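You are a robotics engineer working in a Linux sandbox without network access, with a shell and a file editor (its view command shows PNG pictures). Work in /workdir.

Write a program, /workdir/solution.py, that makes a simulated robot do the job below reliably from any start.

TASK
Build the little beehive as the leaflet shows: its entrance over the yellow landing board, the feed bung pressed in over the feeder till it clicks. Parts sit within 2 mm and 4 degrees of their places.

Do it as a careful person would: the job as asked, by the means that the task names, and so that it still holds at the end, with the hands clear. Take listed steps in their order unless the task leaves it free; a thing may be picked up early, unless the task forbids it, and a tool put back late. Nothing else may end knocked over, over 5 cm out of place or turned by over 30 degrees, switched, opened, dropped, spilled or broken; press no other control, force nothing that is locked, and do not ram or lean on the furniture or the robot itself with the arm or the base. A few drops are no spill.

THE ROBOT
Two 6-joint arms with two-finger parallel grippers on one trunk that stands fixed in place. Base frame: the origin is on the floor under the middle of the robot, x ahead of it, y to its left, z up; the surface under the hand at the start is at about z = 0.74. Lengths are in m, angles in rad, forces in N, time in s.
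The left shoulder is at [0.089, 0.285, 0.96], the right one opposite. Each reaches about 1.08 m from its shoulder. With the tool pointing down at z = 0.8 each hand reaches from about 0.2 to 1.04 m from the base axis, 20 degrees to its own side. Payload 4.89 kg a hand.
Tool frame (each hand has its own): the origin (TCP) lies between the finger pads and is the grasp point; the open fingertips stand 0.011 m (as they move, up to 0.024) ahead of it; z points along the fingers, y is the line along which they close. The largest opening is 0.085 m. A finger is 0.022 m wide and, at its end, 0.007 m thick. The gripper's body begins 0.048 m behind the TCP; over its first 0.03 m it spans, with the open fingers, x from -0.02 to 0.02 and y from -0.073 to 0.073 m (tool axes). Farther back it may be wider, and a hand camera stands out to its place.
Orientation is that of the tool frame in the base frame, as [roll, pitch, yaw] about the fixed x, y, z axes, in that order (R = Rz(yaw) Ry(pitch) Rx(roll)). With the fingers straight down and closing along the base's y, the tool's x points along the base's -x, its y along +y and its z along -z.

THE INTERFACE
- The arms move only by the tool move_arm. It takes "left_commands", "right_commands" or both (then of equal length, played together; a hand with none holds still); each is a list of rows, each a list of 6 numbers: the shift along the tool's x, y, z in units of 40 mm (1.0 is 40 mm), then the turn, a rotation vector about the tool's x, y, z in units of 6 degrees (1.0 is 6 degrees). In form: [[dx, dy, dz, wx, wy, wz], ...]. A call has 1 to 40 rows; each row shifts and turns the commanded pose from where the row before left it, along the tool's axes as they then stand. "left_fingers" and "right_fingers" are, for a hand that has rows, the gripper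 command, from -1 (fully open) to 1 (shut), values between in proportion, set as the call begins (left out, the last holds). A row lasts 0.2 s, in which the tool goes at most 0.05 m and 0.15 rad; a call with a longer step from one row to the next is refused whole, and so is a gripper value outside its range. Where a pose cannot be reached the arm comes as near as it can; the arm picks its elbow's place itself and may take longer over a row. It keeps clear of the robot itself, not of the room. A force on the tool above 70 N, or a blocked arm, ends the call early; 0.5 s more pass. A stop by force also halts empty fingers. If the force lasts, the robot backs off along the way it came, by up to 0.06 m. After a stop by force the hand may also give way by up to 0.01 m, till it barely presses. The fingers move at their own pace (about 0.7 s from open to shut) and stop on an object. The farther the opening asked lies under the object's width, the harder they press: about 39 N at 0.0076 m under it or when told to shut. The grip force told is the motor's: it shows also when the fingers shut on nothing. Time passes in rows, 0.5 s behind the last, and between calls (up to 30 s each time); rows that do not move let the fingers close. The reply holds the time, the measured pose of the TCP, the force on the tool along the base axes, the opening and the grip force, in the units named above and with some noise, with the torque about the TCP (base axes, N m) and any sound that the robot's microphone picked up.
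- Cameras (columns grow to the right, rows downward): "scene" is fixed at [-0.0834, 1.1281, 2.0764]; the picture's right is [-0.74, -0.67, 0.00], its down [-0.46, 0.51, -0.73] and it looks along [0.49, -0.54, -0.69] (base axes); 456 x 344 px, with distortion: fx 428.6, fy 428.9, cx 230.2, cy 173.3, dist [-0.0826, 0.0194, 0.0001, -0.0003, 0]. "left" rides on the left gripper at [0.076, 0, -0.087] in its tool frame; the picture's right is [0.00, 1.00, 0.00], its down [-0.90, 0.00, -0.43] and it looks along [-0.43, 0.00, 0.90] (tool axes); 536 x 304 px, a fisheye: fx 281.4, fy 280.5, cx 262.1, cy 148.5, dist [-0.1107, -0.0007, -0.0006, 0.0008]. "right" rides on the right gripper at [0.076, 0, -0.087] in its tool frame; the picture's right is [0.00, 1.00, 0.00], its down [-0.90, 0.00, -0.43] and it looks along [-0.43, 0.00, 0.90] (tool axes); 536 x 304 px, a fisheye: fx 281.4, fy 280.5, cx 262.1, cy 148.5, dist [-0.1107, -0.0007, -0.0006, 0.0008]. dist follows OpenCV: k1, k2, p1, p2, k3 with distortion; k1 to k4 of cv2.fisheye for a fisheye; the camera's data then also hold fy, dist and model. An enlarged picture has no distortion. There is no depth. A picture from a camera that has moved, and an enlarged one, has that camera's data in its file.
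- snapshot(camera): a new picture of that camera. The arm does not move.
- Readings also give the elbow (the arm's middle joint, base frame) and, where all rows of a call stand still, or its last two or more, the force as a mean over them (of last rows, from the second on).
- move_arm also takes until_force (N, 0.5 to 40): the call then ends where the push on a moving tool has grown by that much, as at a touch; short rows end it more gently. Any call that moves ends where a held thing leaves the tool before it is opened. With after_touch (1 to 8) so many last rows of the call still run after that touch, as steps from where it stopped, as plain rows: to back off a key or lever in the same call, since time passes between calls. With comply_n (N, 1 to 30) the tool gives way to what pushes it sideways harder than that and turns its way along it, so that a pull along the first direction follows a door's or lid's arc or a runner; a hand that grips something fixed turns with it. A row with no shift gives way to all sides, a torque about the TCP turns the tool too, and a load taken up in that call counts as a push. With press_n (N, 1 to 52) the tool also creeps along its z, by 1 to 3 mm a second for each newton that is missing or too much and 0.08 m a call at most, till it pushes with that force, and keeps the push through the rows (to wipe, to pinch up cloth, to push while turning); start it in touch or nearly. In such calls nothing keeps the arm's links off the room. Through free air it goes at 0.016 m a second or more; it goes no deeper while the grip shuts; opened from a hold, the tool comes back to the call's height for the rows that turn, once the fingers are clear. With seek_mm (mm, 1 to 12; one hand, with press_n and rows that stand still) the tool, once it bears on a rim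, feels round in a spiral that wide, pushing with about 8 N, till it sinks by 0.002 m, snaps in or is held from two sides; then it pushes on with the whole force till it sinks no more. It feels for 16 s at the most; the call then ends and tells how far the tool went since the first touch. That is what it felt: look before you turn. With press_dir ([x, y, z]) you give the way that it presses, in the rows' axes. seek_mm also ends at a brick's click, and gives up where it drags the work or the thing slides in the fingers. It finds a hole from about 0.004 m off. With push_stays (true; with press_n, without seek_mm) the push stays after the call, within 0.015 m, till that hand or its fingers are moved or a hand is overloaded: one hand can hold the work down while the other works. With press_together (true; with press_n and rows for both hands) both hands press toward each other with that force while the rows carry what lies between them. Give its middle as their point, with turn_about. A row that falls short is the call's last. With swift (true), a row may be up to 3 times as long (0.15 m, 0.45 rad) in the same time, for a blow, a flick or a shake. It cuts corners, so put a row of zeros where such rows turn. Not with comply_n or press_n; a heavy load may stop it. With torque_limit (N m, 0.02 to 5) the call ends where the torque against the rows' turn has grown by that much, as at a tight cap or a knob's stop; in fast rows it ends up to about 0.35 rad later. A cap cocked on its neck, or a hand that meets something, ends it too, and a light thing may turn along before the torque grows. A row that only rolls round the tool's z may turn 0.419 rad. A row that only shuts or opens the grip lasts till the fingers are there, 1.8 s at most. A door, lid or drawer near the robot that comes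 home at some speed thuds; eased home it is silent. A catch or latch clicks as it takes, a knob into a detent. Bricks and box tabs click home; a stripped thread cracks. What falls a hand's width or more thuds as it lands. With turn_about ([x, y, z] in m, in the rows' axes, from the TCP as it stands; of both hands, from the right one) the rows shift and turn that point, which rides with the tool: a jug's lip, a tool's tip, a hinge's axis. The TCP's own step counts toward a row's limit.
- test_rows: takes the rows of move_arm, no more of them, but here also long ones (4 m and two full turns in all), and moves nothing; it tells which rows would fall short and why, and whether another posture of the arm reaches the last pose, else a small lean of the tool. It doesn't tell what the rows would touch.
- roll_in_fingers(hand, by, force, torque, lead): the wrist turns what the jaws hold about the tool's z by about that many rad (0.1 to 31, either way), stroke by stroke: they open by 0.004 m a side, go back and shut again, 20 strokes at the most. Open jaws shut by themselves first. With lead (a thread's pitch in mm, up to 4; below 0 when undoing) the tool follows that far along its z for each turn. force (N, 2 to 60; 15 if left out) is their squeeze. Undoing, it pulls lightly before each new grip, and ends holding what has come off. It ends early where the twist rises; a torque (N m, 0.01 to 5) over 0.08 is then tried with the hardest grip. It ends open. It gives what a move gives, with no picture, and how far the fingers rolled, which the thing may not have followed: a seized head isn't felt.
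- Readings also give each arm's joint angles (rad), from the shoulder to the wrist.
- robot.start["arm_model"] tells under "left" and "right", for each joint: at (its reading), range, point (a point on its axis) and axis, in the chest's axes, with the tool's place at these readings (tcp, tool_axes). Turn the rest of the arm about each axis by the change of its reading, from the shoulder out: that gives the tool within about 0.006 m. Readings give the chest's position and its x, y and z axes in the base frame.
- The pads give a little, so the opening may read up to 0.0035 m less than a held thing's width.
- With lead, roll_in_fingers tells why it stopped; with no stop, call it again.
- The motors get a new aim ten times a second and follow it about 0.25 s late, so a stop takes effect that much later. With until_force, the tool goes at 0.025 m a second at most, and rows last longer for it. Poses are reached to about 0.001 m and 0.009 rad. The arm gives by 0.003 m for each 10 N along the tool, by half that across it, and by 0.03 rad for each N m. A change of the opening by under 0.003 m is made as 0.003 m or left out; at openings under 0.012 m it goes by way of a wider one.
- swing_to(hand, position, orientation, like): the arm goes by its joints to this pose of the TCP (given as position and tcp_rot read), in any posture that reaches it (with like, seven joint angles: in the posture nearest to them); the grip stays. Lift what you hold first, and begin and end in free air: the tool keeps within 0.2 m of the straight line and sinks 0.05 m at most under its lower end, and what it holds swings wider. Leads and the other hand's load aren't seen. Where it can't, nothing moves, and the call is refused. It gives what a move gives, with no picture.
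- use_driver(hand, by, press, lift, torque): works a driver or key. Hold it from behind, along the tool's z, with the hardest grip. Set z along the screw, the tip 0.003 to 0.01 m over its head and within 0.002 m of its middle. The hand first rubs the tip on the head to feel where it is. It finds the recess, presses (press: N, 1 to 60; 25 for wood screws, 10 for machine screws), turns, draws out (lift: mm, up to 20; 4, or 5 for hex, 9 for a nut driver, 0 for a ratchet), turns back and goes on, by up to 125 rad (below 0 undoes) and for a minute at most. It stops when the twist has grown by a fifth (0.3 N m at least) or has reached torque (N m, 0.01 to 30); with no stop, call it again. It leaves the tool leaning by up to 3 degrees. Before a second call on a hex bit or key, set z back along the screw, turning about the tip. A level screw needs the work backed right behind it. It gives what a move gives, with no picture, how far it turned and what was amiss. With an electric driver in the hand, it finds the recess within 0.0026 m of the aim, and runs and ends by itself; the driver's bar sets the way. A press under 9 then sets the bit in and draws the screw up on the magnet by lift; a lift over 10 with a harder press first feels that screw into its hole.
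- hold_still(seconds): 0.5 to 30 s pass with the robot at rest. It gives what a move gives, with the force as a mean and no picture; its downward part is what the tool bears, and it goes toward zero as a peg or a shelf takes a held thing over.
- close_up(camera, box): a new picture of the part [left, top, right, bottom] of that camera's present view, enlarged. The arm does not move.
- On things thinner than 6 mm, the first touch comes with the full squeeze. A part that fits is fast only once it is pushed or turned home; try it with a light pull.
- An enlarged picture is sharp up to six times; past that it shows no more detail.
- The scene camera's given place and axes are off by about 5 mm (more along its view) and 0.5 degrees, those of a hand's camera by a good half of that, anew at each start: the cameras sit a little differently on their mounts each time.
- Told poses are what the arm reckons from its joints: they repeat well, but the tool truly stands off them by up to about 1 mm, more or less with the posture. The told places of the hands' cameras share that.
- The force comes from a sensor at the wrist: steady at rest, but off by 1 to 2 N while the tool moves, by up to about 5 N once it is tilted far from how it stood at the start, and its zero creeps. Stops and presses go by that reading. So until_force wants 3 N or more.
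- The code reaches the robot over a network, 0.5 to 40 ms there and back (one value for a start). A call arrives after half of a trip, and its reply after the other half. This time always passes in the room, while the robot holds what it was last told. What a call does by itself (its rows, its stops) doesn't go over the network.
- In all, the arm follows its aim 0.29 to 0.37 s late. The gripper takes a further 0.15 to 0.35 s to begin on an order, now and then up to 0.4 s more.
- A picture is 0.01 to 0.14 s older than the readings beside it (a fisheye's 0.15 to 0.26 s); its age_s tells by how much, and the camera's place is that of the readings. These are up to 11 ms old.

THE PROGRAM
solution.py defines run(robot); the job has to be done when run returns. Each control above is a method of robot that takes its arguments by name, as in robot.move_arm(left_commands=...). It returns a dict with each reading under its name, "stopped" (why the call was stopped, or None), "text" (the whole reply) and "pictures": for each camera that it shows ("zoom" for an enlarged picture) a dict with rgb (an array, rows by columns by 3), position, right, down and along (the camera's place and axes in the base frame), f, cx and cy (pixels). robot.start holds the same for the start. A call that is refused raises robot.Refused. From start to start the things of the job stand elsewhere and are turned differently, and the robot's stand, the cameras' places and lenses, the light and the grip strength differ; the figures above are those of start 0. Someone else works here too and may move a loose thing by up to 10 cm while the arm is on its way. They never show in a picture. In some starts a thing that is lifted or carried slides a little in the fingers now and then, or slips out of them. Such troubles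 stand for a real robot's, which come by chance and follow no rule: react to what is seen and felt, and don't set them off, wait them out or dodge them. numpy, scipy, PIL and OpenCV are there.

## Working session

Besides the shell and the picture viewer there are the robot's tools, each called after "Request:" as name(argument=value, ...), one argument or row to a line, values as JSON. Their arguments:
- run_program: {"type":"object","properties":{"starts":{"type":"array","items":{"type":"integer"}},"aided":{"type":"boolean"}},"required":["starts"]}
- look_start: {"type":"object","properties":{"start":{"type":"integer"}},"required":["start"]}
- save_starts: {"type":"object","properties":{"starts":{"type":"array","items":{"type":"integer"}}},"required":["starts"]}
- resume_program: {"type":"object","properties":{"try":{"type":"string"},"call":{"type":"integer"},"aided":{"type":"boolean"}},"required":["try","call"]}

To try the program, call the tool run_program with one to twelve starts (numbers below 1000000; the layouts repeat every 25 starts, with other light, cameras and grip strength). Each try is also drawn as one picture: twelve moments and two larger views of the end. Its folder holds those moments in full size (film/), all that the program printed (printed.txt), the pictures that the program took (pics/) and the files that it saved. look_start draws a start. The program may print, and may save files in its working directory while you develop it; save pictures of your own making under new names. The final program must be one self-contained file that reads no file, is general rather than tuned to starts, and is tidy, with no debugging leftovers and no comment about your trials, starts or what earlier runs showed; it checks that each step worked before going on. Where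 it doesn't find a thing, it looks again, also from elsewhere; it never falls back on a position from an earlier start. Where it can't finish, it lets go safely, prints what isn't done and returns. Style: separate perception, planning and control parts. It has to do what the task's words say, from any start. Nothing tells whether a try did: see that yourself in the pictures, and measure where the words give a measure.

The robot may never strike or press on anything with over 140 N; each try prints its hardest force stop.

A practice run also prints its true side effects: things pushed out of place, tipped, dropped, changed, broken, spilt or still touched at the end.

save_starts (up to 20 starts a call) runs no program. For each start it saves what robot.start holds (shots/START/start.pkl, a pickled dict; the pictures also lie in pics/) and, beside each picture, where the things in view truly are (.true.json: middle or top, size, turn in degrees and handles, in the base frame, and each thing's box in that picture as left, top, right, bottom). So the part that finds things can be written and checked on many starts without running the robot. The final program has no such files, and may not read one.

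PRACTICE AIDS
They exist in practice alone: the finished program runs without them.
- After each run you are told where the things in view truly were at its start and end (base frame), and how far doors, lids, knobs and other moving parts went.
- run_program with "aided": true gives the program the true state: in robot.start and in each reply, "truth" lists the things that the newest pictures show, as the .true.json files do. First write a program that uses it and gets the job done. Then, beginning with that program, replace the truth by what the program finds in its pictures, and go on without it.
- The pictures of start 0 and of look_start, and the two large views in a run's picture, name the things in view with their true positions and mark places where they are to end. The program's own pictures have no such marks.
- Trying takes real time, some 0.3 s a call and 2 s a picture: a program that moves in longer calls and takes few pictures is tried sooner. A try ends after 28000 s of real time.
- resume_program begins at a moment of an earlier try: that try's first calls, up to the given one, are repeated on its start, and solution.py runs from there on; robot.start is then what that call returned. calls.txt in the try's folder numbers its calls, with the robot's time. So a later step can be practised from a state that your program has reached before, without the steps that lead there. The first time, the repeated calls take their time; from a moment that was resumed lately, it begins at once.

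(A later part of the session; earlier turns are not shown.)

```bash
cd /workdir/runs; for r in 017_start2[689] 017_start30 018_start3[1-4] 019_start35; do echo $r; grep -E "STEP wax|lowered.* of 88|inspect wax" $r/log.txt | cut -c1-130; done
```

```text
017_start26
STEP wax frame left tilt 0 cost 2.3 t=462.4
  lowered: over 0.8 of 88, off [-0.2 -0.2] F [ 0.2 -0.5 -0.2]
  #42 inspect wax frame q0.23 d[0.8 0.  0. ] r[0. 0. 0.] | err[ 0.2  0.3 -0.6] yaw 0.1 tilt 0
STEP wax frame left tilt 0 cost 1.7 t=504.7
  lowered: over 1.0 of 88, off [0.1 0.2] F [ 0.3 -0.3  1.1]
  #47 inspect wax frame q0.20 d[ 0.9 -0.5  0. ] r[ 0.   0.  -0.1] | err[ 0.3 -0.2 -0.6] yaw 0.1 tilt 0
STEP wax frame left tilt 0 cost 3.1 t=548.9
  lowered: over 0.4 of 88, off [0.3 0.3] F [ 0.  -0.1 -0.6]
  #52 inspect wax frame q0.14 d[-0.   1.3  0. ] r[-0.  -0.  -0.2] | err[-0.7  1.6 -0.6] yaw -0.1 tilt 0
017_start28
STEP wax frame left tilt 0 cost 2.3 t=459.6
  lowered: over 1.4 of 88, off [-0.1 -0.3] F [0.3 0.1 0.3]
  #43 inspect wax frame q0.26 d[-0.9 -0.6  0. ] r[ 0.  -0.  -0.1] | err[-1.2 -1.3 -0.6] yaw 0.3 tilt 0
STEP wax frame left tilt 0 cost 1.7 t=500.3
  lowered: over 2.1 of 88, off [-1.   0.5] F [0.1 0.5 1.4]
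  #48 inspect wax frame q0.15 d[-0.6  0.   0. ] r[-0. -0. -0.] | err[-0.6  1.3 -0.5] yaw 0.4 tilt 0
STEP wax frame left tilt 0 cost 3.0 t=543.1
  lowered: over -1.0 of 88, off [ 0.6 -0.1] F [ 0.8 -0.2  0.4]
  #53 inspect wax frame q0.20 d[-1.8 -1.8  0. ] r[ 0. -0. -0.] | err[-0.7 -1.3 -0.4] yaw 0.4 tilt 0
017_start29
STEP wax frame left tilt 0 cost 2.0 t=464.8
  lowered: over 0.3 of 88, off [-0.2  0.7] F [-0.8 -1.   0.1]
  #41 inspect wax frame q0.21 d[ 0.6 -1.8  0. ] r[ 0.   0.  -0.4] | err[ 0.  -0.8 -0.8] yaw -0.6 tilt 0
STEP wax frame left tilt 0 cost 1.4 t=507.7
STEP wax frame left tilt 0 cost 1.4 t=645.6
  lowered: over 1.1 of 88, off [-0.6  0.4] F [-0.9  0.1  1.4]
  #48 inspect wax frame q0.26 d[-0.9 -0.9  0. ] r[-0.  -0.   0.4] | err[-0.3 -0.9 -0.7] yaw 0.0 tilt 0
STEP wax frame left tilt 0 cost 2.8 t=708.3
  lowered: over -0.8 of 88, off [0.5 0.8] F [-2.3 -0.3 -0.3]
  #53 inspect wax frame q0.25 d[-1.  -1.9  0. ] r[ 0.  -0.  -0.6] | err[-0.3 -0.8 -0.6] yaw -0.9 tilt 0
017_start30
STEP wax frame left tilt 0 cost 2.0 t=393.1
  lowered: over 0.8 of 88, off [ 0.3 -0.7] F [ 0.3 -0.3 -0.2]
  #38 inspect wax frame q0.19 d[-0.6 -1.   0. ] r[ 0.  -0.  -0.3] | err[ 0.8 -1.7 -0.4] yaw 0.1 tilt 0
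STEP wax frame left tilt 0 cost 1.4 t=435.6
  lowered: over 1.2 of 88, off [-0.   0.1] F [-0.1 -0.1  0.7]
  #43 inspect wax frame q0.20 d[ 0.1 -1.5  0. ] r[-0.   0.  -0.4] | err[ 0.8 -1.5 -0.4] yaw -0.9 tilt 0
STEP wax frame left tilt 0 cost 2.8 t=477.1
  lowered: over -0.3 of 88, off [0.5 1.4] F [-1.9 -0.4 -0.1]
  #48 inspect wax frame q0.33 d[-1.5 -4.1  0. ] r[ 0.  -0.  -0.7] | err[ 0.1 -4.2 -0.3] yaw -0.3 tilt 0
018_start31
STEP wax frame left tilt 0 cost 2.5 t=461.3
  lowered: over 0.7 of 88, off [ 0.1 -0.4] F [ 0.3 -0.5 -0.2]
  #43 inspect wax frame q0.24 d[0.7 0.6 0. ] r[-0.   0.   0.1] | err[ 0.8  2.1 -0.5] yaw -0.2 tilt 0
STEP wax frame left tilt 0 cost 1.7 t=501.3
  lowered: over 1.0 of 88, off [0.2 0.2] F [-0.2 -0.4  1.2]
  #48 inspect wax frame q0.19 d[0.7 0.2 0. ] r[-0.   0.   0.2] | err[ 0.7  0.2 -0.4] yaw -0.0 tilt 0
STEP wax frame left tilt 0 cost 3.1 t=542.9
  lowered: over 0.1 of 88, off [-0.1 -0.8] F [0.  0.  0.2]
  #53 inspect wax frame q0.17 d[0.7 1.3 0. ] r[-0.   0.   0.4] | err[ 0.8  1.5 -0.4] yaw 0.1 tilt 0
018_start32
STEP wax frame left tilt 0 cost 2.3 t=487.7
STEP wax frame right tilt 0 cost 2.1 t=640.8
STEP wax frame right tilt 0 cost 2.1 t=769.3
STEP wax frame right tilt 0 cost 2.1 t=895.0
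018_start33
STEP wax frame left tilt 0 cost 2.3 t=605.9
  lowered: over 1.4 of 88, off [ 0.1 -0.8] F [0.4 0.5 0.4]
  #50 inspect wax frame q0.21 d[1.2 0.7 0. ] r[-0.   0.   0.2] | err[ 0.5  0.4 -1. ] yaw -0.5 tilt 0
STEP wax frame left tilt 0 cost 1.7 t=647.4
  lowered: over 1.6 of 88, off [ 0.4 -0. ] F [ 1.  -0.1  1.1]
  #55 inspect wax frame q0.20 d[0.9 1.  0. ] r[-0.   0.  -0.3] | err[ 0.4  0.9 -1.1] yaw -0.9 tilt 0
STEP wax frame left tilt 0 cost 3.1 t=690.2
  lowered: over -0.6 of 88, off [-0.1  0. ] F [1.2 0.3 0.9]
  #60 inspect wax frame q0.20 d[1.1 1.5 0. ] r[-0.   0.  -0.4] | err[ 0.4  1.  -1.2] yaw 0.1 tilt 0
018_start34
STEP wax frame left tilt 0 cost 2.2 t=450.5
  lowered: over 0.9 of 88, off [-0.  -0.1] F [-0.7  0.6 -0.9]
  #41 inspect wax frame q0.16 d[-1.2 -1.1  0. ] r[-0.  -0.   0.2] | err[-0.4 -1.9 -0.8] yaw 0.0 tilt 0
STEP wax frame left tilt 0 cost 1.6 t=492.0
  lowered: over 1.3 of 88, off [-0.6 -0.2] F [ 0.   0.3 -0.1]
  #46 inspect wax frame q0.14 d[-0.1 -1.7  0. ] r[-0.  -0.   0.4] | err[-0.6 -2.1 -0.8] yaw 0.3 tilt 0
STEP wax frame left tilt 0 cost 3.0 t=533.9
  lowered: over 0.4 of 88, off [-0.2 -0.4] F [-0.3  0.  -0.7]
  #51 inspect wax frame q0.17 d[-0.8 -1.2  0. ] r[ 0.  -0.  -0.1] | err[-1.1 -1.7 -0.8] yaw -0.2 tilt 0
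019_start35
STEP wax frame left tilt 0 cost 0.0 t=764.7
STEP wax frame left tilt 0 cost 0.3 t=855.0
STEP wax frame left tilt 0 cost 0.3 t=948.2
STEP wax frame left tilt 0 cost 0.0 t=1110.6
STEP wax frame left tilt 0 cost 1.2 t=1143.0
STEP wax frame left tilt 0 cost 1.7 t=1188.2
STEP wax frame left tilt 0 cost 1.7 t=1247.2
STEP wax frame left tilt 15 cost 1.7 t=1310.0
STEP wax frame left tilt 0 cost 3.4 t=1338.5
  lowered: over -2.1 of 88, off [-0.1  0.8] F [-0.1  0.7  0.5]
  #65 inspect wax frame q0.19 d[-0.4 -1.3  0. ] r[ 0.   0.  -0.3] | err[ 0.  -1.9 -0.1] yaw 0.2 tilt 0
```

Request:
run_program(
  starts=[37,38,39,41],
  aided=true,
)

```text
start 37: the program ran to its end; ended at 1028 s after 620 calls; force stops 0; side effects: none; picture: runs/021_start37/film.png
truly, at the start (base frame, m): hive floor middle [0.956, 0.026, 0.75], turned 109.0 degrees; mesh screen middle [0.68, -0.012, 0.749], turned -90.0 degrees; hive body middle [0.963, 0.305, 0.795], turned -119.0 degrees; entrance slide middle [0.803, 0.512, 0.745], turned -129.0 degrees; division board middle [0.776, 0.213, 0.796], turned -85.0 degrees; wax frame middle [0.764, 0.35, 0.788], turned -85.0 degrees; wax frame middle [0.768, 0.305, 0.788], turned -85.0 degrees; wax frame middle [0.772, 0.259, 0.788], turned -85.0 degrees; fondant feeder middle [0.727, 0.096, 0.788], turned -120.0 degrees; crown board middle [0.731, -0.215, 0.755], turned -87.0 degrees; cell plug middle [0.66, -0.372, 0.757], turned -21.0 degrees; hive roof middle [0.949, -0.24, 0.764], turned -2.0 degrees; feed bung middle [0.839, -0.366, 0.753], turned 4.0 degrees; bung block middle [0.745, -0.375, 0.752], turned -90.0 degrees; frame rack middle [0.769, 0.301, 0.751], turned -85.0 degrees
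truly, at the end (base frame, m): hive floor middle [0.76, 0.001, 0.75], turned 0.0 degrees; hive body middle [0.76, 0.014, 0.809], turned 0.0 degrees; entrance slide middle [0.71, -0.059, 0.791], turned 0.0 degrees; wax frame middle [0.733, 0.02, 0.817], turned 0.0 degrees; crown board middle [0.76, 0.02, 0.875], turned 0.0 degrees; cell plug middle [0.717, 0.02, 0.87], turned -22.0 degrees; hive roof middle [0.761, 0.021, 0.892], turned 0.0 degrees; bung block middle [0.745, -0.375, 0.752], turned -90.0 degrees; frame rack middle [0.769, 0.3, 0.751], turned -85.0 degrees
Trying again, as the fingers missed the floor
Trying again, as the floor has moved
Trying again, as the feed bung doesn't go in
The hive is built.

start 38: the program ran to its end; ended at 821 s after 474 calls; force stops 0; side effects: none; picture: runs/021_start38/film.png
truly, at the start (base frame, m): hive floor middle [0.89, -0.047, 0.75], turned -4.0 degrees; mesh screen middle [0.682, -0.05, 0.749], turned 135.0 degrees; hive body middle [0.949, 0.314, 0.795], turned -175.0 degrees; entrance slide middle [0.8, 0.478, 0.745], turned -89.0 degrees; division board middle [0.759, 0.179, 0.796], turned -85.0 degrees; wax frame middle [0.747, 0.316, 0.788], turned -85.0 degrees; wax frame middle [0.751, 0.271, 0.788], turned -85.0 degrees; wax frame middle [0.755, 0.225, 0.788], turned -85.0 degrees; fondant feeder middle [0.909, 0.144, 0.788], turned 76.0 degrees; crown board middle [0.684, -0.276, 0.755], turned -97.0 degrees; cell plug middle [0.932, -0.415, 0.757], turned -13.0 degrees; hive roof middle [0.87, -0.267, 0.764], turned -89.0 degrees; feed bung middle [0.741, -0.509, 0.753], turned -54.0 degrees; frame rack middle [0.752, 0.267, 0.751], turned -85.0 degrees; bung block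 middle [0.695, -0.425, 0.752], turned -90.0 degrees
truly, at the end (base frame, m): hive floor middle [0.72, -0.019, 0.75], turned 0.0 degrees; mesh screen middle [0.693, 0.0, 0.763], turned 1.0 degrees; hive body middle [0.72, -0.006, 0.809], turned 0.0 degrees; entrance slide middle [0.67, -0.08, 0.791], turned 0.0 degrees; division board middle [0.757, 0.0, 0.808], turned 0.0 degrees; wax frame middle [0.658, -0.001, 0.817], turned 1.0 degrees; wax frame middle [0.694, 0.0, 0.817], turned 0.0 degrees; wax frame middle [0.73, 0.001, 0.817], turned 0.0 degrees; fondant feeder middle [0.786, 0.0, 0.808], turned -179.0 degrees; crown board middle [0.721, 0.0, 0.875], turned 1.0 degrees; cell plug middle [0.676, -0.001, 0.87], turned -13.0 degrees; hive roof middle [0.72, -0.001, 0.892], turned 1.0 degrees; feed bung middle [0.781, 0.001, 0.875], turned -54.0 degrees; bung block middle [0.695, -0.425, 0.752], turned -90.0 degrees; frame rack middle [0.752, 0.267, 0.751], turned -85.0 degrees
Trying again, as the fingers missed the floor
Trying again, as the floor has moved
The hive is built.

start 39: the program ran to its end; ended at 764 s after 433 calls; force stops 0; side effects: none; picture: runs/021_start39/film.png
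truly, at the start (base frame, m): hive floor middle [0.894, 0.034, 0.75], turned -81.0 degrees; mesh screen middle [0.713, -0.004, 0.749], turned -89.0 degrees; hive body middle [1.007, 0.27, 0.795], turned -77.0 degrees; entrance slide middle [0.9, 0.447, 0.745], turned -149.0 degrees; division board middle [0.824, 0.216, 0.796], turned -84.0 degrees; wax frame middle [0.808, 0.354, 0.788], turned -84.0 degrees; wax frame middle [0.813, 0.308, 0.788], turned -84.0 degrees; wax frame middle [0.818, 0.262, 0.788], turned -84.0 degrees; fondant feeder middle [0.683, 0.089, 0.788], turned -89.0 degrees; crown board middle [0.745, -0.218, 0.755], turned -92.0 degrees; cell plug middle [0.717, -0.464, 0.757], turned -50.0 degrees; hive roof middle [0.949, -0.229, 0.764], turned -67.0 degrees; feed bung middle [0.843, -0.416, 0.753], turned -15.0 degrees; bung block middle [0.745, -0.375, 0.752], turned -90.0 degrees; frame rack middle [0.814, 0.304, 0.751], turned -84.0 degrees
truly, at the end (base frame, m): hive floor middle [0.741, -0.001, 0.75], turned -90.0 degrees; mesh screen middle [0.76, 0.026, 0.763], turned -90.0 degrees; hive body middle [0.755, -0.001, 0.809], turned -90.0 degrees; entrance slide middle [0.681, 0.049, 0.791], turned -90.0 degrees; division board middle [0.762, -0.038, 0.808], turned -90.0 degrees; wax frame middle [0.761, 0.061, 0.817], turned -90.0 degrees; wax frame middle [0.76, 0.025, 0.817], turned -90.0 degrees; wax frame middle [0.761, -0.012, 0.817], turned -90.0 degrees; fondant feeder middle [0.761, -0.067, 0.808], turned 90.0 degrees; crown board middle [0.761, -0.001, 0.875], turned -90.0 degrees; cell plug middle [0.761, 0.042, 0.87], turned -49.0 degrees; hive roof middle [0.762, -0.001, 0.892], turned 90.0 degrees; feed bung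 middle [0.762, -0.061, 0.875], turned -14.0 degrees; bung block middle [0.745, -0.375, 0.752], turned -90.0 degrees
The hive is built.

start 41: the program ran to its end; ended at 857 s after 487 calls; force stops 0; side effects: none; picture: runs/021_start41/film.png
truly, at the start (base frame, m): hive floor middle [0.862, -0.006, 0.75], turned 16.0 degrees; mesh screen middle [0.667, -0.086, 0.749], turned -26.0 degrees; hive body middle [0.893, 0.262, 0.795], turned 78.0 degrees; entrance slide middle [0.678, 0.387, 0.745], turned 138.0 degrees; division board middle [0.678, 0.132, 0.796], turned -83.0 degrees; wax frame middle [0.661, 0.269, 0.788], turned -83.0 degrees; wax frame middle [0.667, 0.223, 0.788], turned -83.0 degrees; wax frame middle [0.672, 0.177, 0.788], turned -83.0 degrees; fondant feeder middle [0.675, 0.03, 0.788], turned -127.0 degrees; crown board middle [0.682, -0.275, 0.755], turned -99.0 degrees; cell plug middle [0.73, -0.541, 0.757], turned -9.0 degrees; hive roof middle [0.918, -0.409, 0.764], turned -85.0 degrees; feed bung middle [0.863, -0.208, 0.753], turned 21.0 degrees; frame rack middle [0.667, 0.219, 0.751], turned -83.0 degrees; bung block middle [0.695, -0.425, 0.752], turned -90.0 degrees
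truly, at the end (base frame, m): hive floor middle [0.765, -0.01, 0.75], turned -60.0 degrees; mesh screen middle [0.768, 0.022, 0.763], turned -60.0 degrees; hive body middle [0.777, -0.003, 0.809], turned -60.0 degrees; entrance slide middle [0.688, 0.004, 0.791], turned -61.0 degrees; division board middle [0.799, -0.032, 0.808], turned -60.0 degrees; wax frame middle [0.75, 0.053, 0.817], turned -60.0 degrees; wax frame middle [0.769, 0.023, 0.817], turned -60.0 degrees; wax frame middle [0.786, -0.009, 0.817], turned -60.0 degrees; fondant feeder middle [0.816, -0.056, 0.808], turned 119.0 degrees; crown board middle [0.782, 0.0, 0.875], turned -60.0 degrees; cell plug middle [0.76, 0.038, 0.87], turned -9.0 degrees; hive roof middle [0.782, 0.0, 0.892], turned -60.0 degrees; feed bung middle [0.812, -0.052, 0.875], turned 21.0 degrees; bung block middle [0.695, -0.425, 0.752], turned -90.0 degrees; frame rack middle [0.667, 0.219, 0.751], turned -83.0 degrees
The hive is built.
```

```bash
cd /workdir/runs; for r in 021_start37 021_start38; do echo == $r; head -24 $r/log.txt | grep -v locate | cut -c1-150; done; echo; grep -n -A60 "STEP feed bung" 021_start37/log.txt | cut -c1-150 | head -75
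```

```text
== 021_start37
cams [-0.6  0.5  2.9 -0.3 -0.  -0.1] [ 0.9 -0.  -3.5 -0.1  0.2  0. ] 16 wall -0.68 real 171
site [0.76 0.02] 0
shift feeder left to [0.695 0.5  ] cost 0.2
  #1 update feeder q0.32 d[-0.6 -0.4 -0.2] r[ 0.  -0.   0.1] | err[-1.4  0.5 -0.3] yaw -0.2 tilt 0
  #2 grasped feeder q0.31 d[-0.3 -0.9  0. ] r[-0.2 -0.  -1.3] | err[-0.5 -0.3  0.3] yaw 1.1 tilt 0
    bias [ 0.6 -1.2 -2.4] [-0.3 -0.  -1.1]
  #3 held 0.54* 0.55 0.55 feeder q0.54 d[0.2 0.1 0. ] r[-0.3  0.1  0.2] | err[ 1.7 -0.9 -0.1] yaw 0.9 tilt 0
shift mesh screen right to [ 0.72  -0.475] cost 0.3
  #4 update mesh screen q0.42 d[-0.1 -0.1  0.1] r[ 0.   0.  -0.1] | err[-0.4  0.2  0.2] yaw 0.3 tilt 0
  #5 grasped mesh screen q0.49 d[-0.3  0.3 -0. ] r[-0.4  0.   0.3] | err[-0.6  0.7 -0.2] yaw 0.0 tilt 0
    bias [-0.4 -0.   1.3] [-0.1  0.3  0.1]
  #6 held 0.46* 0.48 0.49 mesh screen q0.46 d[ 0.1 -0.2  0.4] r[-0.  0.  0.] | err[-0.8 -0.2 -0.5] yaw -0.3 tilt 0
shift floor left to [0.76 0.02] cost 2.3
  #7 update floor q0.35 d[-0.2  1.1 -0.3] r[-0.   0.  -0.1] | err[-1.3  1.4 -0.3] yaw -0.2 tilt 0
== 021_start38
cams [ 2.   0.9  3.2 -0.3  0.3  0.2] [ 0.8 -1.5  1.6  0.1  0.1  0.1] 16 wall -0.73 real 166
site [0.72 0.  ] 0
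shift mesh screen right to [ 0.87 -0.5 ] cost 0.5
  #1 update mesh screen q0.35 d[-0.7 -0.1  0.1] r[0.  0.  0.2] | err[-0.7 -0.5  0.2] yaw 0.2 tilt 0
  #2 grasped mesh screen q0.43 d[-0.4 -0.5 -0. ] r[ 0.1  0.  -0.2] | err[-0.5  0.4 -0.3] yaw 0.3 tilt 0
    bias [-0.6 -0.   2. ] [-0.1  0.2  0. ]
  #3 held 0.12 0.45* 0.44 mesh screen q0.45 d[-0.4 -0.3  5.6] r[ 0.  -0.5  0. ] | err[-2.  -0.5  0.6] yaw 0.2 tilt 1
shift floor right to [0.72 0.  ] cost 1.2
  #4 update floor q0.46 d[ 0.3 -0.2  0. ] r[-0.  -0.  -0.1] | err[-0.4 -0.2 -0.1] yaw -0.3 tilt 0
MISHAP the fingers missed the floor 111.1
shift floor right to [0.72 0.  ] cost 1.2
  #5 update floor q0.43 d[55.2 64.5  0.1] r[ 0.  -0.   4.7] | err[-0.2 -0.7  0. ] yaw 0.4 tilt 0
MISHAP the floor has moved 117.4
drag floor left to [0.845 0.025] cost 1.1

111:STEP feed bung right tilt 15 cost 1.7 t=686.7
112-  #61 update feed bung q0.30 d[-0.2  0.  -0.4] r[ 0.  0. -0.] | err[-0.7 -0.1 -0. ] yaw -4.0 tilt 0
113-  #62 grasped feed bung q0.24 d[-0.5 -0.7  0.2] r[0.  0.  0.2] | err[0.4 0.2 1. ] yaw -5.2 tilt 0
114-    bias [ 3.   0.  -4.3] [ 0.2  2.7 -0. ]
115-  #63 held 0.30 0.33 0.36* feed bung q0.36 d[ 2.8  0.3 -3.7] r[-0.3  3.3  0.1] | err[ 3.2  0.4 -3.5] yaw -4.7 tilt 0
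116-  #64 update crown board q0.57 d[ 1.  -0.1  0.1] r[ 0.  -0.   0.4] | err[ 0.3 -0.2 -0.8] yaw -0.2 tilt 0
117-  lowered: over 13.2 of 11, off [-0.4 -0.7] F [0.2 0.9 0.9]
118-  #65 held 0.30* 0.31 0.31 feed bung q0.30 d[-0.3 -0.3 -0.2] r[-0.1 -0.   0. ] | err[ 2.7 -0.3 -2.3] yaw -5.1 tilt 3
119-  #66 update crown board q0.57 d[-0.2  0.   0.1] r[-0.  -0.  -0.1] | err[ 0.2 -0.1 -0.7] yaw -0.3 tilt 0
120-  lowered: over 13.2 of 11, off [0.9 0.4] F [-0.6  0.4  1.6]
121-  #67 held 0.30* 0.28 0.28 feed bung q0.30 d[-0.1 -0.  -0.1] r[ 0.3  0.1 -0. ] | err[ 3.3 -0.  -3.1] yaw -4.6 tilt 4
122-  #68 update crown board q0.58 d[-0.2  0.2  0.1] r[-0. -0.  0.] | err[-0.   0.  -0.6] yaw -0.2 tilt 0
123-  lowered: over 12.8 of 11, off [1.  0.1] F [-0.5  0.7  0.9]
124-  #69 held 0.28 0.32* 0.32 feed bung q0.32 d[ 0.   0.1 -0.5] r[-0.1 -1.5  0. ] | err[ 3.2  0.6 -3.5] yaw -5.1 tilt 5
125-  #70 update crown board q0.57 d[ 0.1 -0.2  0.1] r[ 0.  -0.  -0.1] | err[ 0.1 -0.1 -0.6] yaw -0.3 tilt 0
126-  lowered: over 12.9 of 11, off [-1.1 -0.2] F [0.2 0.9 1.5]
127-  #71 held 0.34* 0.34 0.34 feed bung q0.34 d[-0.1 -0.1  0. ] r[-0. -0.  0.] | err[ 3.1 -0.2 -3.5] yaw -5.4 tilt 4
128-  #72 update crown board q0.60 d[ 0.2 -0.   0. ] r[ 0. -0.  0.] | err[ 0.3 -0.1 -0.5] yaw -0.3 tilt 0
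129-  lowered: over 13.0 of 11, off [0.4 1.6] F [-0.2  1.   1.2]
130-  #73 held 0.36* 0.37 0.37 feed bung q0.36 d[ 0.1 -0.1  0.2] r[-0.2  0.   0. ] | err[ 3.2 -0.3 -2.8] yaw -5.5 tilt 4
131-  #74 update crown board q0.61 d[-0.2  0.   0. ] r[ 0. -0. -0.] | err[ 0.1 -0.1 -0.5] yaw -0.3 tilt 0
132-  lowered: over 12.8 of 11, off [ 0.2 -1.2] F [-0.3  0.6  1.3]
133-  #75 held 0.36* 0.36 0.36 feed bung q0.36 d[-0.1 -0.  -0.1] r[-0.1  0.   0. ] | err[ 3.7  0.7 -2.9] yaw -5.4 tilt 4
134-  #76 update crown board q0.60 d[0.1 0.2 0. ] r[-0. -0.  0.] | err[ 0.2  0.1 -0.5] yaw -0.3 tilt 0
135-  lowered: over 13.3 of 11, off [2. 2.] F [0.  0.8 1.5]
136-  #77 held 0.32* 0.32 0.32 feed bung q0.32 d[0.1 0.  0.2] r[ 0. -0. -0.] | err[ 3.4 -0.2 -3.6] yaw -5.4 tilt 4
137-  #78 update crown board q0.60 d[ 0.  -0.1  0. ] r[-0. -0.  0.] | err[ 0.2  0.  -0.4] yaw -0.3 tilt 0
138-  lowered: over 13.6 of 11, off [-1.3 -2.3] F [0.2 0.8 1. ]
139-  #79 held 0.34* 0.34 0.33 feed bung q0.34 d[-0.2  0.1 -0.2] r[-0.4 -0.1  0. ] | err[ 3.7 -0.1 -2.9] yaw -5.4 tilt 4
140-  #80 update crown board q0.59 d[-0.1  0.   0. ] r[ 0. -0. -0.] | err[ 0.1  0.  -0.4] yaw -0.3 tilt 0
141-  lowered: over 13.0 of 11, off [ 1.4 -1.6] F [0.3 0.8 1.2]
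142-  #81 held 0.36* 0.36 0.36 feed bung q0.36 d[-0.  -0.1  0.2] r[ 0.1  0.1 -0. ] | err[ 3.5  0.7 -3.1] yaw -5.3 tilt 4
143-  #82 update crown board q0.60 d[-0.   0.1  0. ] r[ 0. -0.  0.] | err[ 0.1  0.2 -0.4] yaw -0.3 tilt 0
144-  lowered: over 12.9 of 11, off [-1.1  1.6] F [-0.4  0.5  0.7]
145-MISHAP the feed bung doesn't go in 793.2
146-  #83 held 0.30* 0.32 0.31 feed bung q0.30 d[ 0.5 -0.2 -0. ] r[ 0.1 -0.1 -0. ] | err[ 4.1 -0.4 -3. ] yaw -5.4 tilt 4
147-  group floor q0.39 moved [ 0.1 -0.5 -0.2]
148-  group rack q0.21 moved [-0.1 -0.  -0.2]
149:STEP feed bung right tilt 15 cost 1.7 t=839.8
150-  #84 update feed bung q0.31 d[ 0.1 -0.2 -0.4] r[-0.  0. -0.] | err[ 0.  -0.1 -1.7] yaw -5.0 tilt 0
151-  #85 grasped feed bung q0.26 d[-0.4  0.2  0.1] r[-0.2  0.  -0.2] | err[0.  0.  1.8] yaw -4.7 tilt 0
152-    bias [ 1.4  0.  -1.9] [ 0.5  0.9 -0. ]
153-  #86 held 0.32* 0.36 0.36 feed bung q0.32 d[ 0.2  0.1 -0. ] r[-0.2  0.1  0. ] | err[ 0.6 -0.3  1.4] yaw -5.2 tilt 0
154-  #87 update crown board q0.58 d[0.2 0.2 0. ] r[ 0. -0. -0.] | err[ 0.3 -0.  -0.6] yaw -0.2 tilt 0
155-  lowered: over 7.0 of 11, off [ 0.4 -0.7] F [-0.5  0.8 -0.3]
156-  #88 held 0.33* 0.35 0.35 feed bung q0.33 d[-0.  -0.2 -0.1] r[-0.2  0.1  0. ] | err[-0.6  0.5  0.9] yaw -5.1 tilt 0
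157-  #89 update crown board q0.59 d[0.4 0.1 0. ] r[-0.  -0.  -0.2] | err[ 0.7  0.1 -0.5] yaw -0.4 tilt 0
158-  lowered: over 7.6 of 11, off [ 0.4 -0.4] F [-0.5  1.3  0.3]
159-  #90 held 0.29* 0.31 0.29 feed bung q0.29 d[-0.   0.1  0.2] r[-0.1  0.1  0. ] | err[ 0.2 -0.1  0.9] yaw -5.1 tilt 0
160-  #91 update crown board q0.58 d[-0.2  0.1  0. ] r[ 0.  -0.  -0.1] | err[ 0.5  0.2 -0.5] yaw 0.6 tilt 0
161-  lowered: over 7.6 of 11, off [ 0.4 -0.5] F [-0.6  0.7  0.1]
162-  #92 held 0.33* 0.36 0.36 feed bung q0.33 d[-0.1  0.1  0.3] r[ 0.1  0.1 -0. ] | err[0.3 0.1 1. ] yaw -5.6 tilt 0
163-  #93 update crown board q0.57 d[0.1 0.1 0. ] r[ 0. -0. -0.] | err[-0.4  0.3 -0.5] yaw 0.5 tilt 0
164-  lowered: over 0.7 of 11, off [-0.8  0.1] F [-0.6  1.3  2.3]
165-  #94 inspect feed bung q0.43 d[-0.6 -0.1 -0. ] r[-0.  0.  0.] | err[ 0.2 -0.2 -2. ] yaw -5.5 tilt 0
166-  SOUND 'snap' 927.8
167-  pressed to -0.1 1
168-STEP cell plug right tilt 0 cost 1.2 t=929.2
169-  #95 update cell plug q0.55 d[ 0.1  0.3 -0.1] r[-0. -0. -0.] | err[-0.5 -0.1  0.4] yaw -9.0 tilt 0
170-  #96 grasped cell plug q0.49 d[-0.3  0.2  0. ] r[-0.3 -0.  -0.3] | err[ 0.  -0.2  0.6] yaw -8.7 tilt 0
171-    bias [ 1.   0.  -1.4] [-0.1  1.2  0. ]
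172-  #97 held 0.53* 0.52 0.55 cell plug q0.53 d[ 0.   0.1 -0.2] r[ 0.1 -0.  -0. ] | err[0.5 0.3 0.3] yaw -8.8 tilt 1
173-  #98 update crown board q0.58 d[ 0.  -0.3  0.1] r[-0.  -0.  -0.1] | err[ 0.6  0.1 -0.5] yaw -0.5 tilt 0
174-  lowered: over 0.4 of 19, off [0.3 0. ] F [-0.7  1.3  1.7]
175-  #99 inspect cell plug q0.78 d[-0.1 -0.2  0. ] r[ 0.  0. -0.] | err[-0.5  0.3  0.1] yaw -8.5 tilt 0
176-STEP roof right tilt 15 cost 0.5 t=975.9
177-  #100 update crown board q0.45 d[-0.5  0.  -0.1] r[ 0.  -0.   0.1] | err[ 0.2  0.1 -0.5] yaw -0.4 tilt 0
178-  #101 update roof q0.45 d[-0.6 -0.5 -0.2] r[-0.   0.  -0.1] | err[-0.4 -0.1 -0.5] yaw 0.4 tilt 0
179-  #102 grasped roof q0.37 d[-0.  -0.2  0. ] r[-0.2 -0.  -0.2] | err[ 0.5 -0.3  0.5] yaw -0.3 tilt 0
180-    bias [ 2.   0.3 -1.5] [ 0.6 -0.1 -0.1]
181-  #103 held 0.49* 0.50 0.49 roof q0.49 d[ 0.3 -0.   0.1] r[-0.1  0.2  0. ] | err[ 1.  -0.5  0.6] yaw -0.3 tilt 0
182-  lowered: over -0.0 of 22, off [0.3 0.5] F [-0.9  1.1  1.3]
183-  #104 inspect roof q0.28 d[ 0.6  1.  -0.1] r[-0.   0.  -0.3] | err[-0.2  0.1 -0.6] yaw -0.7 tilt 0
```

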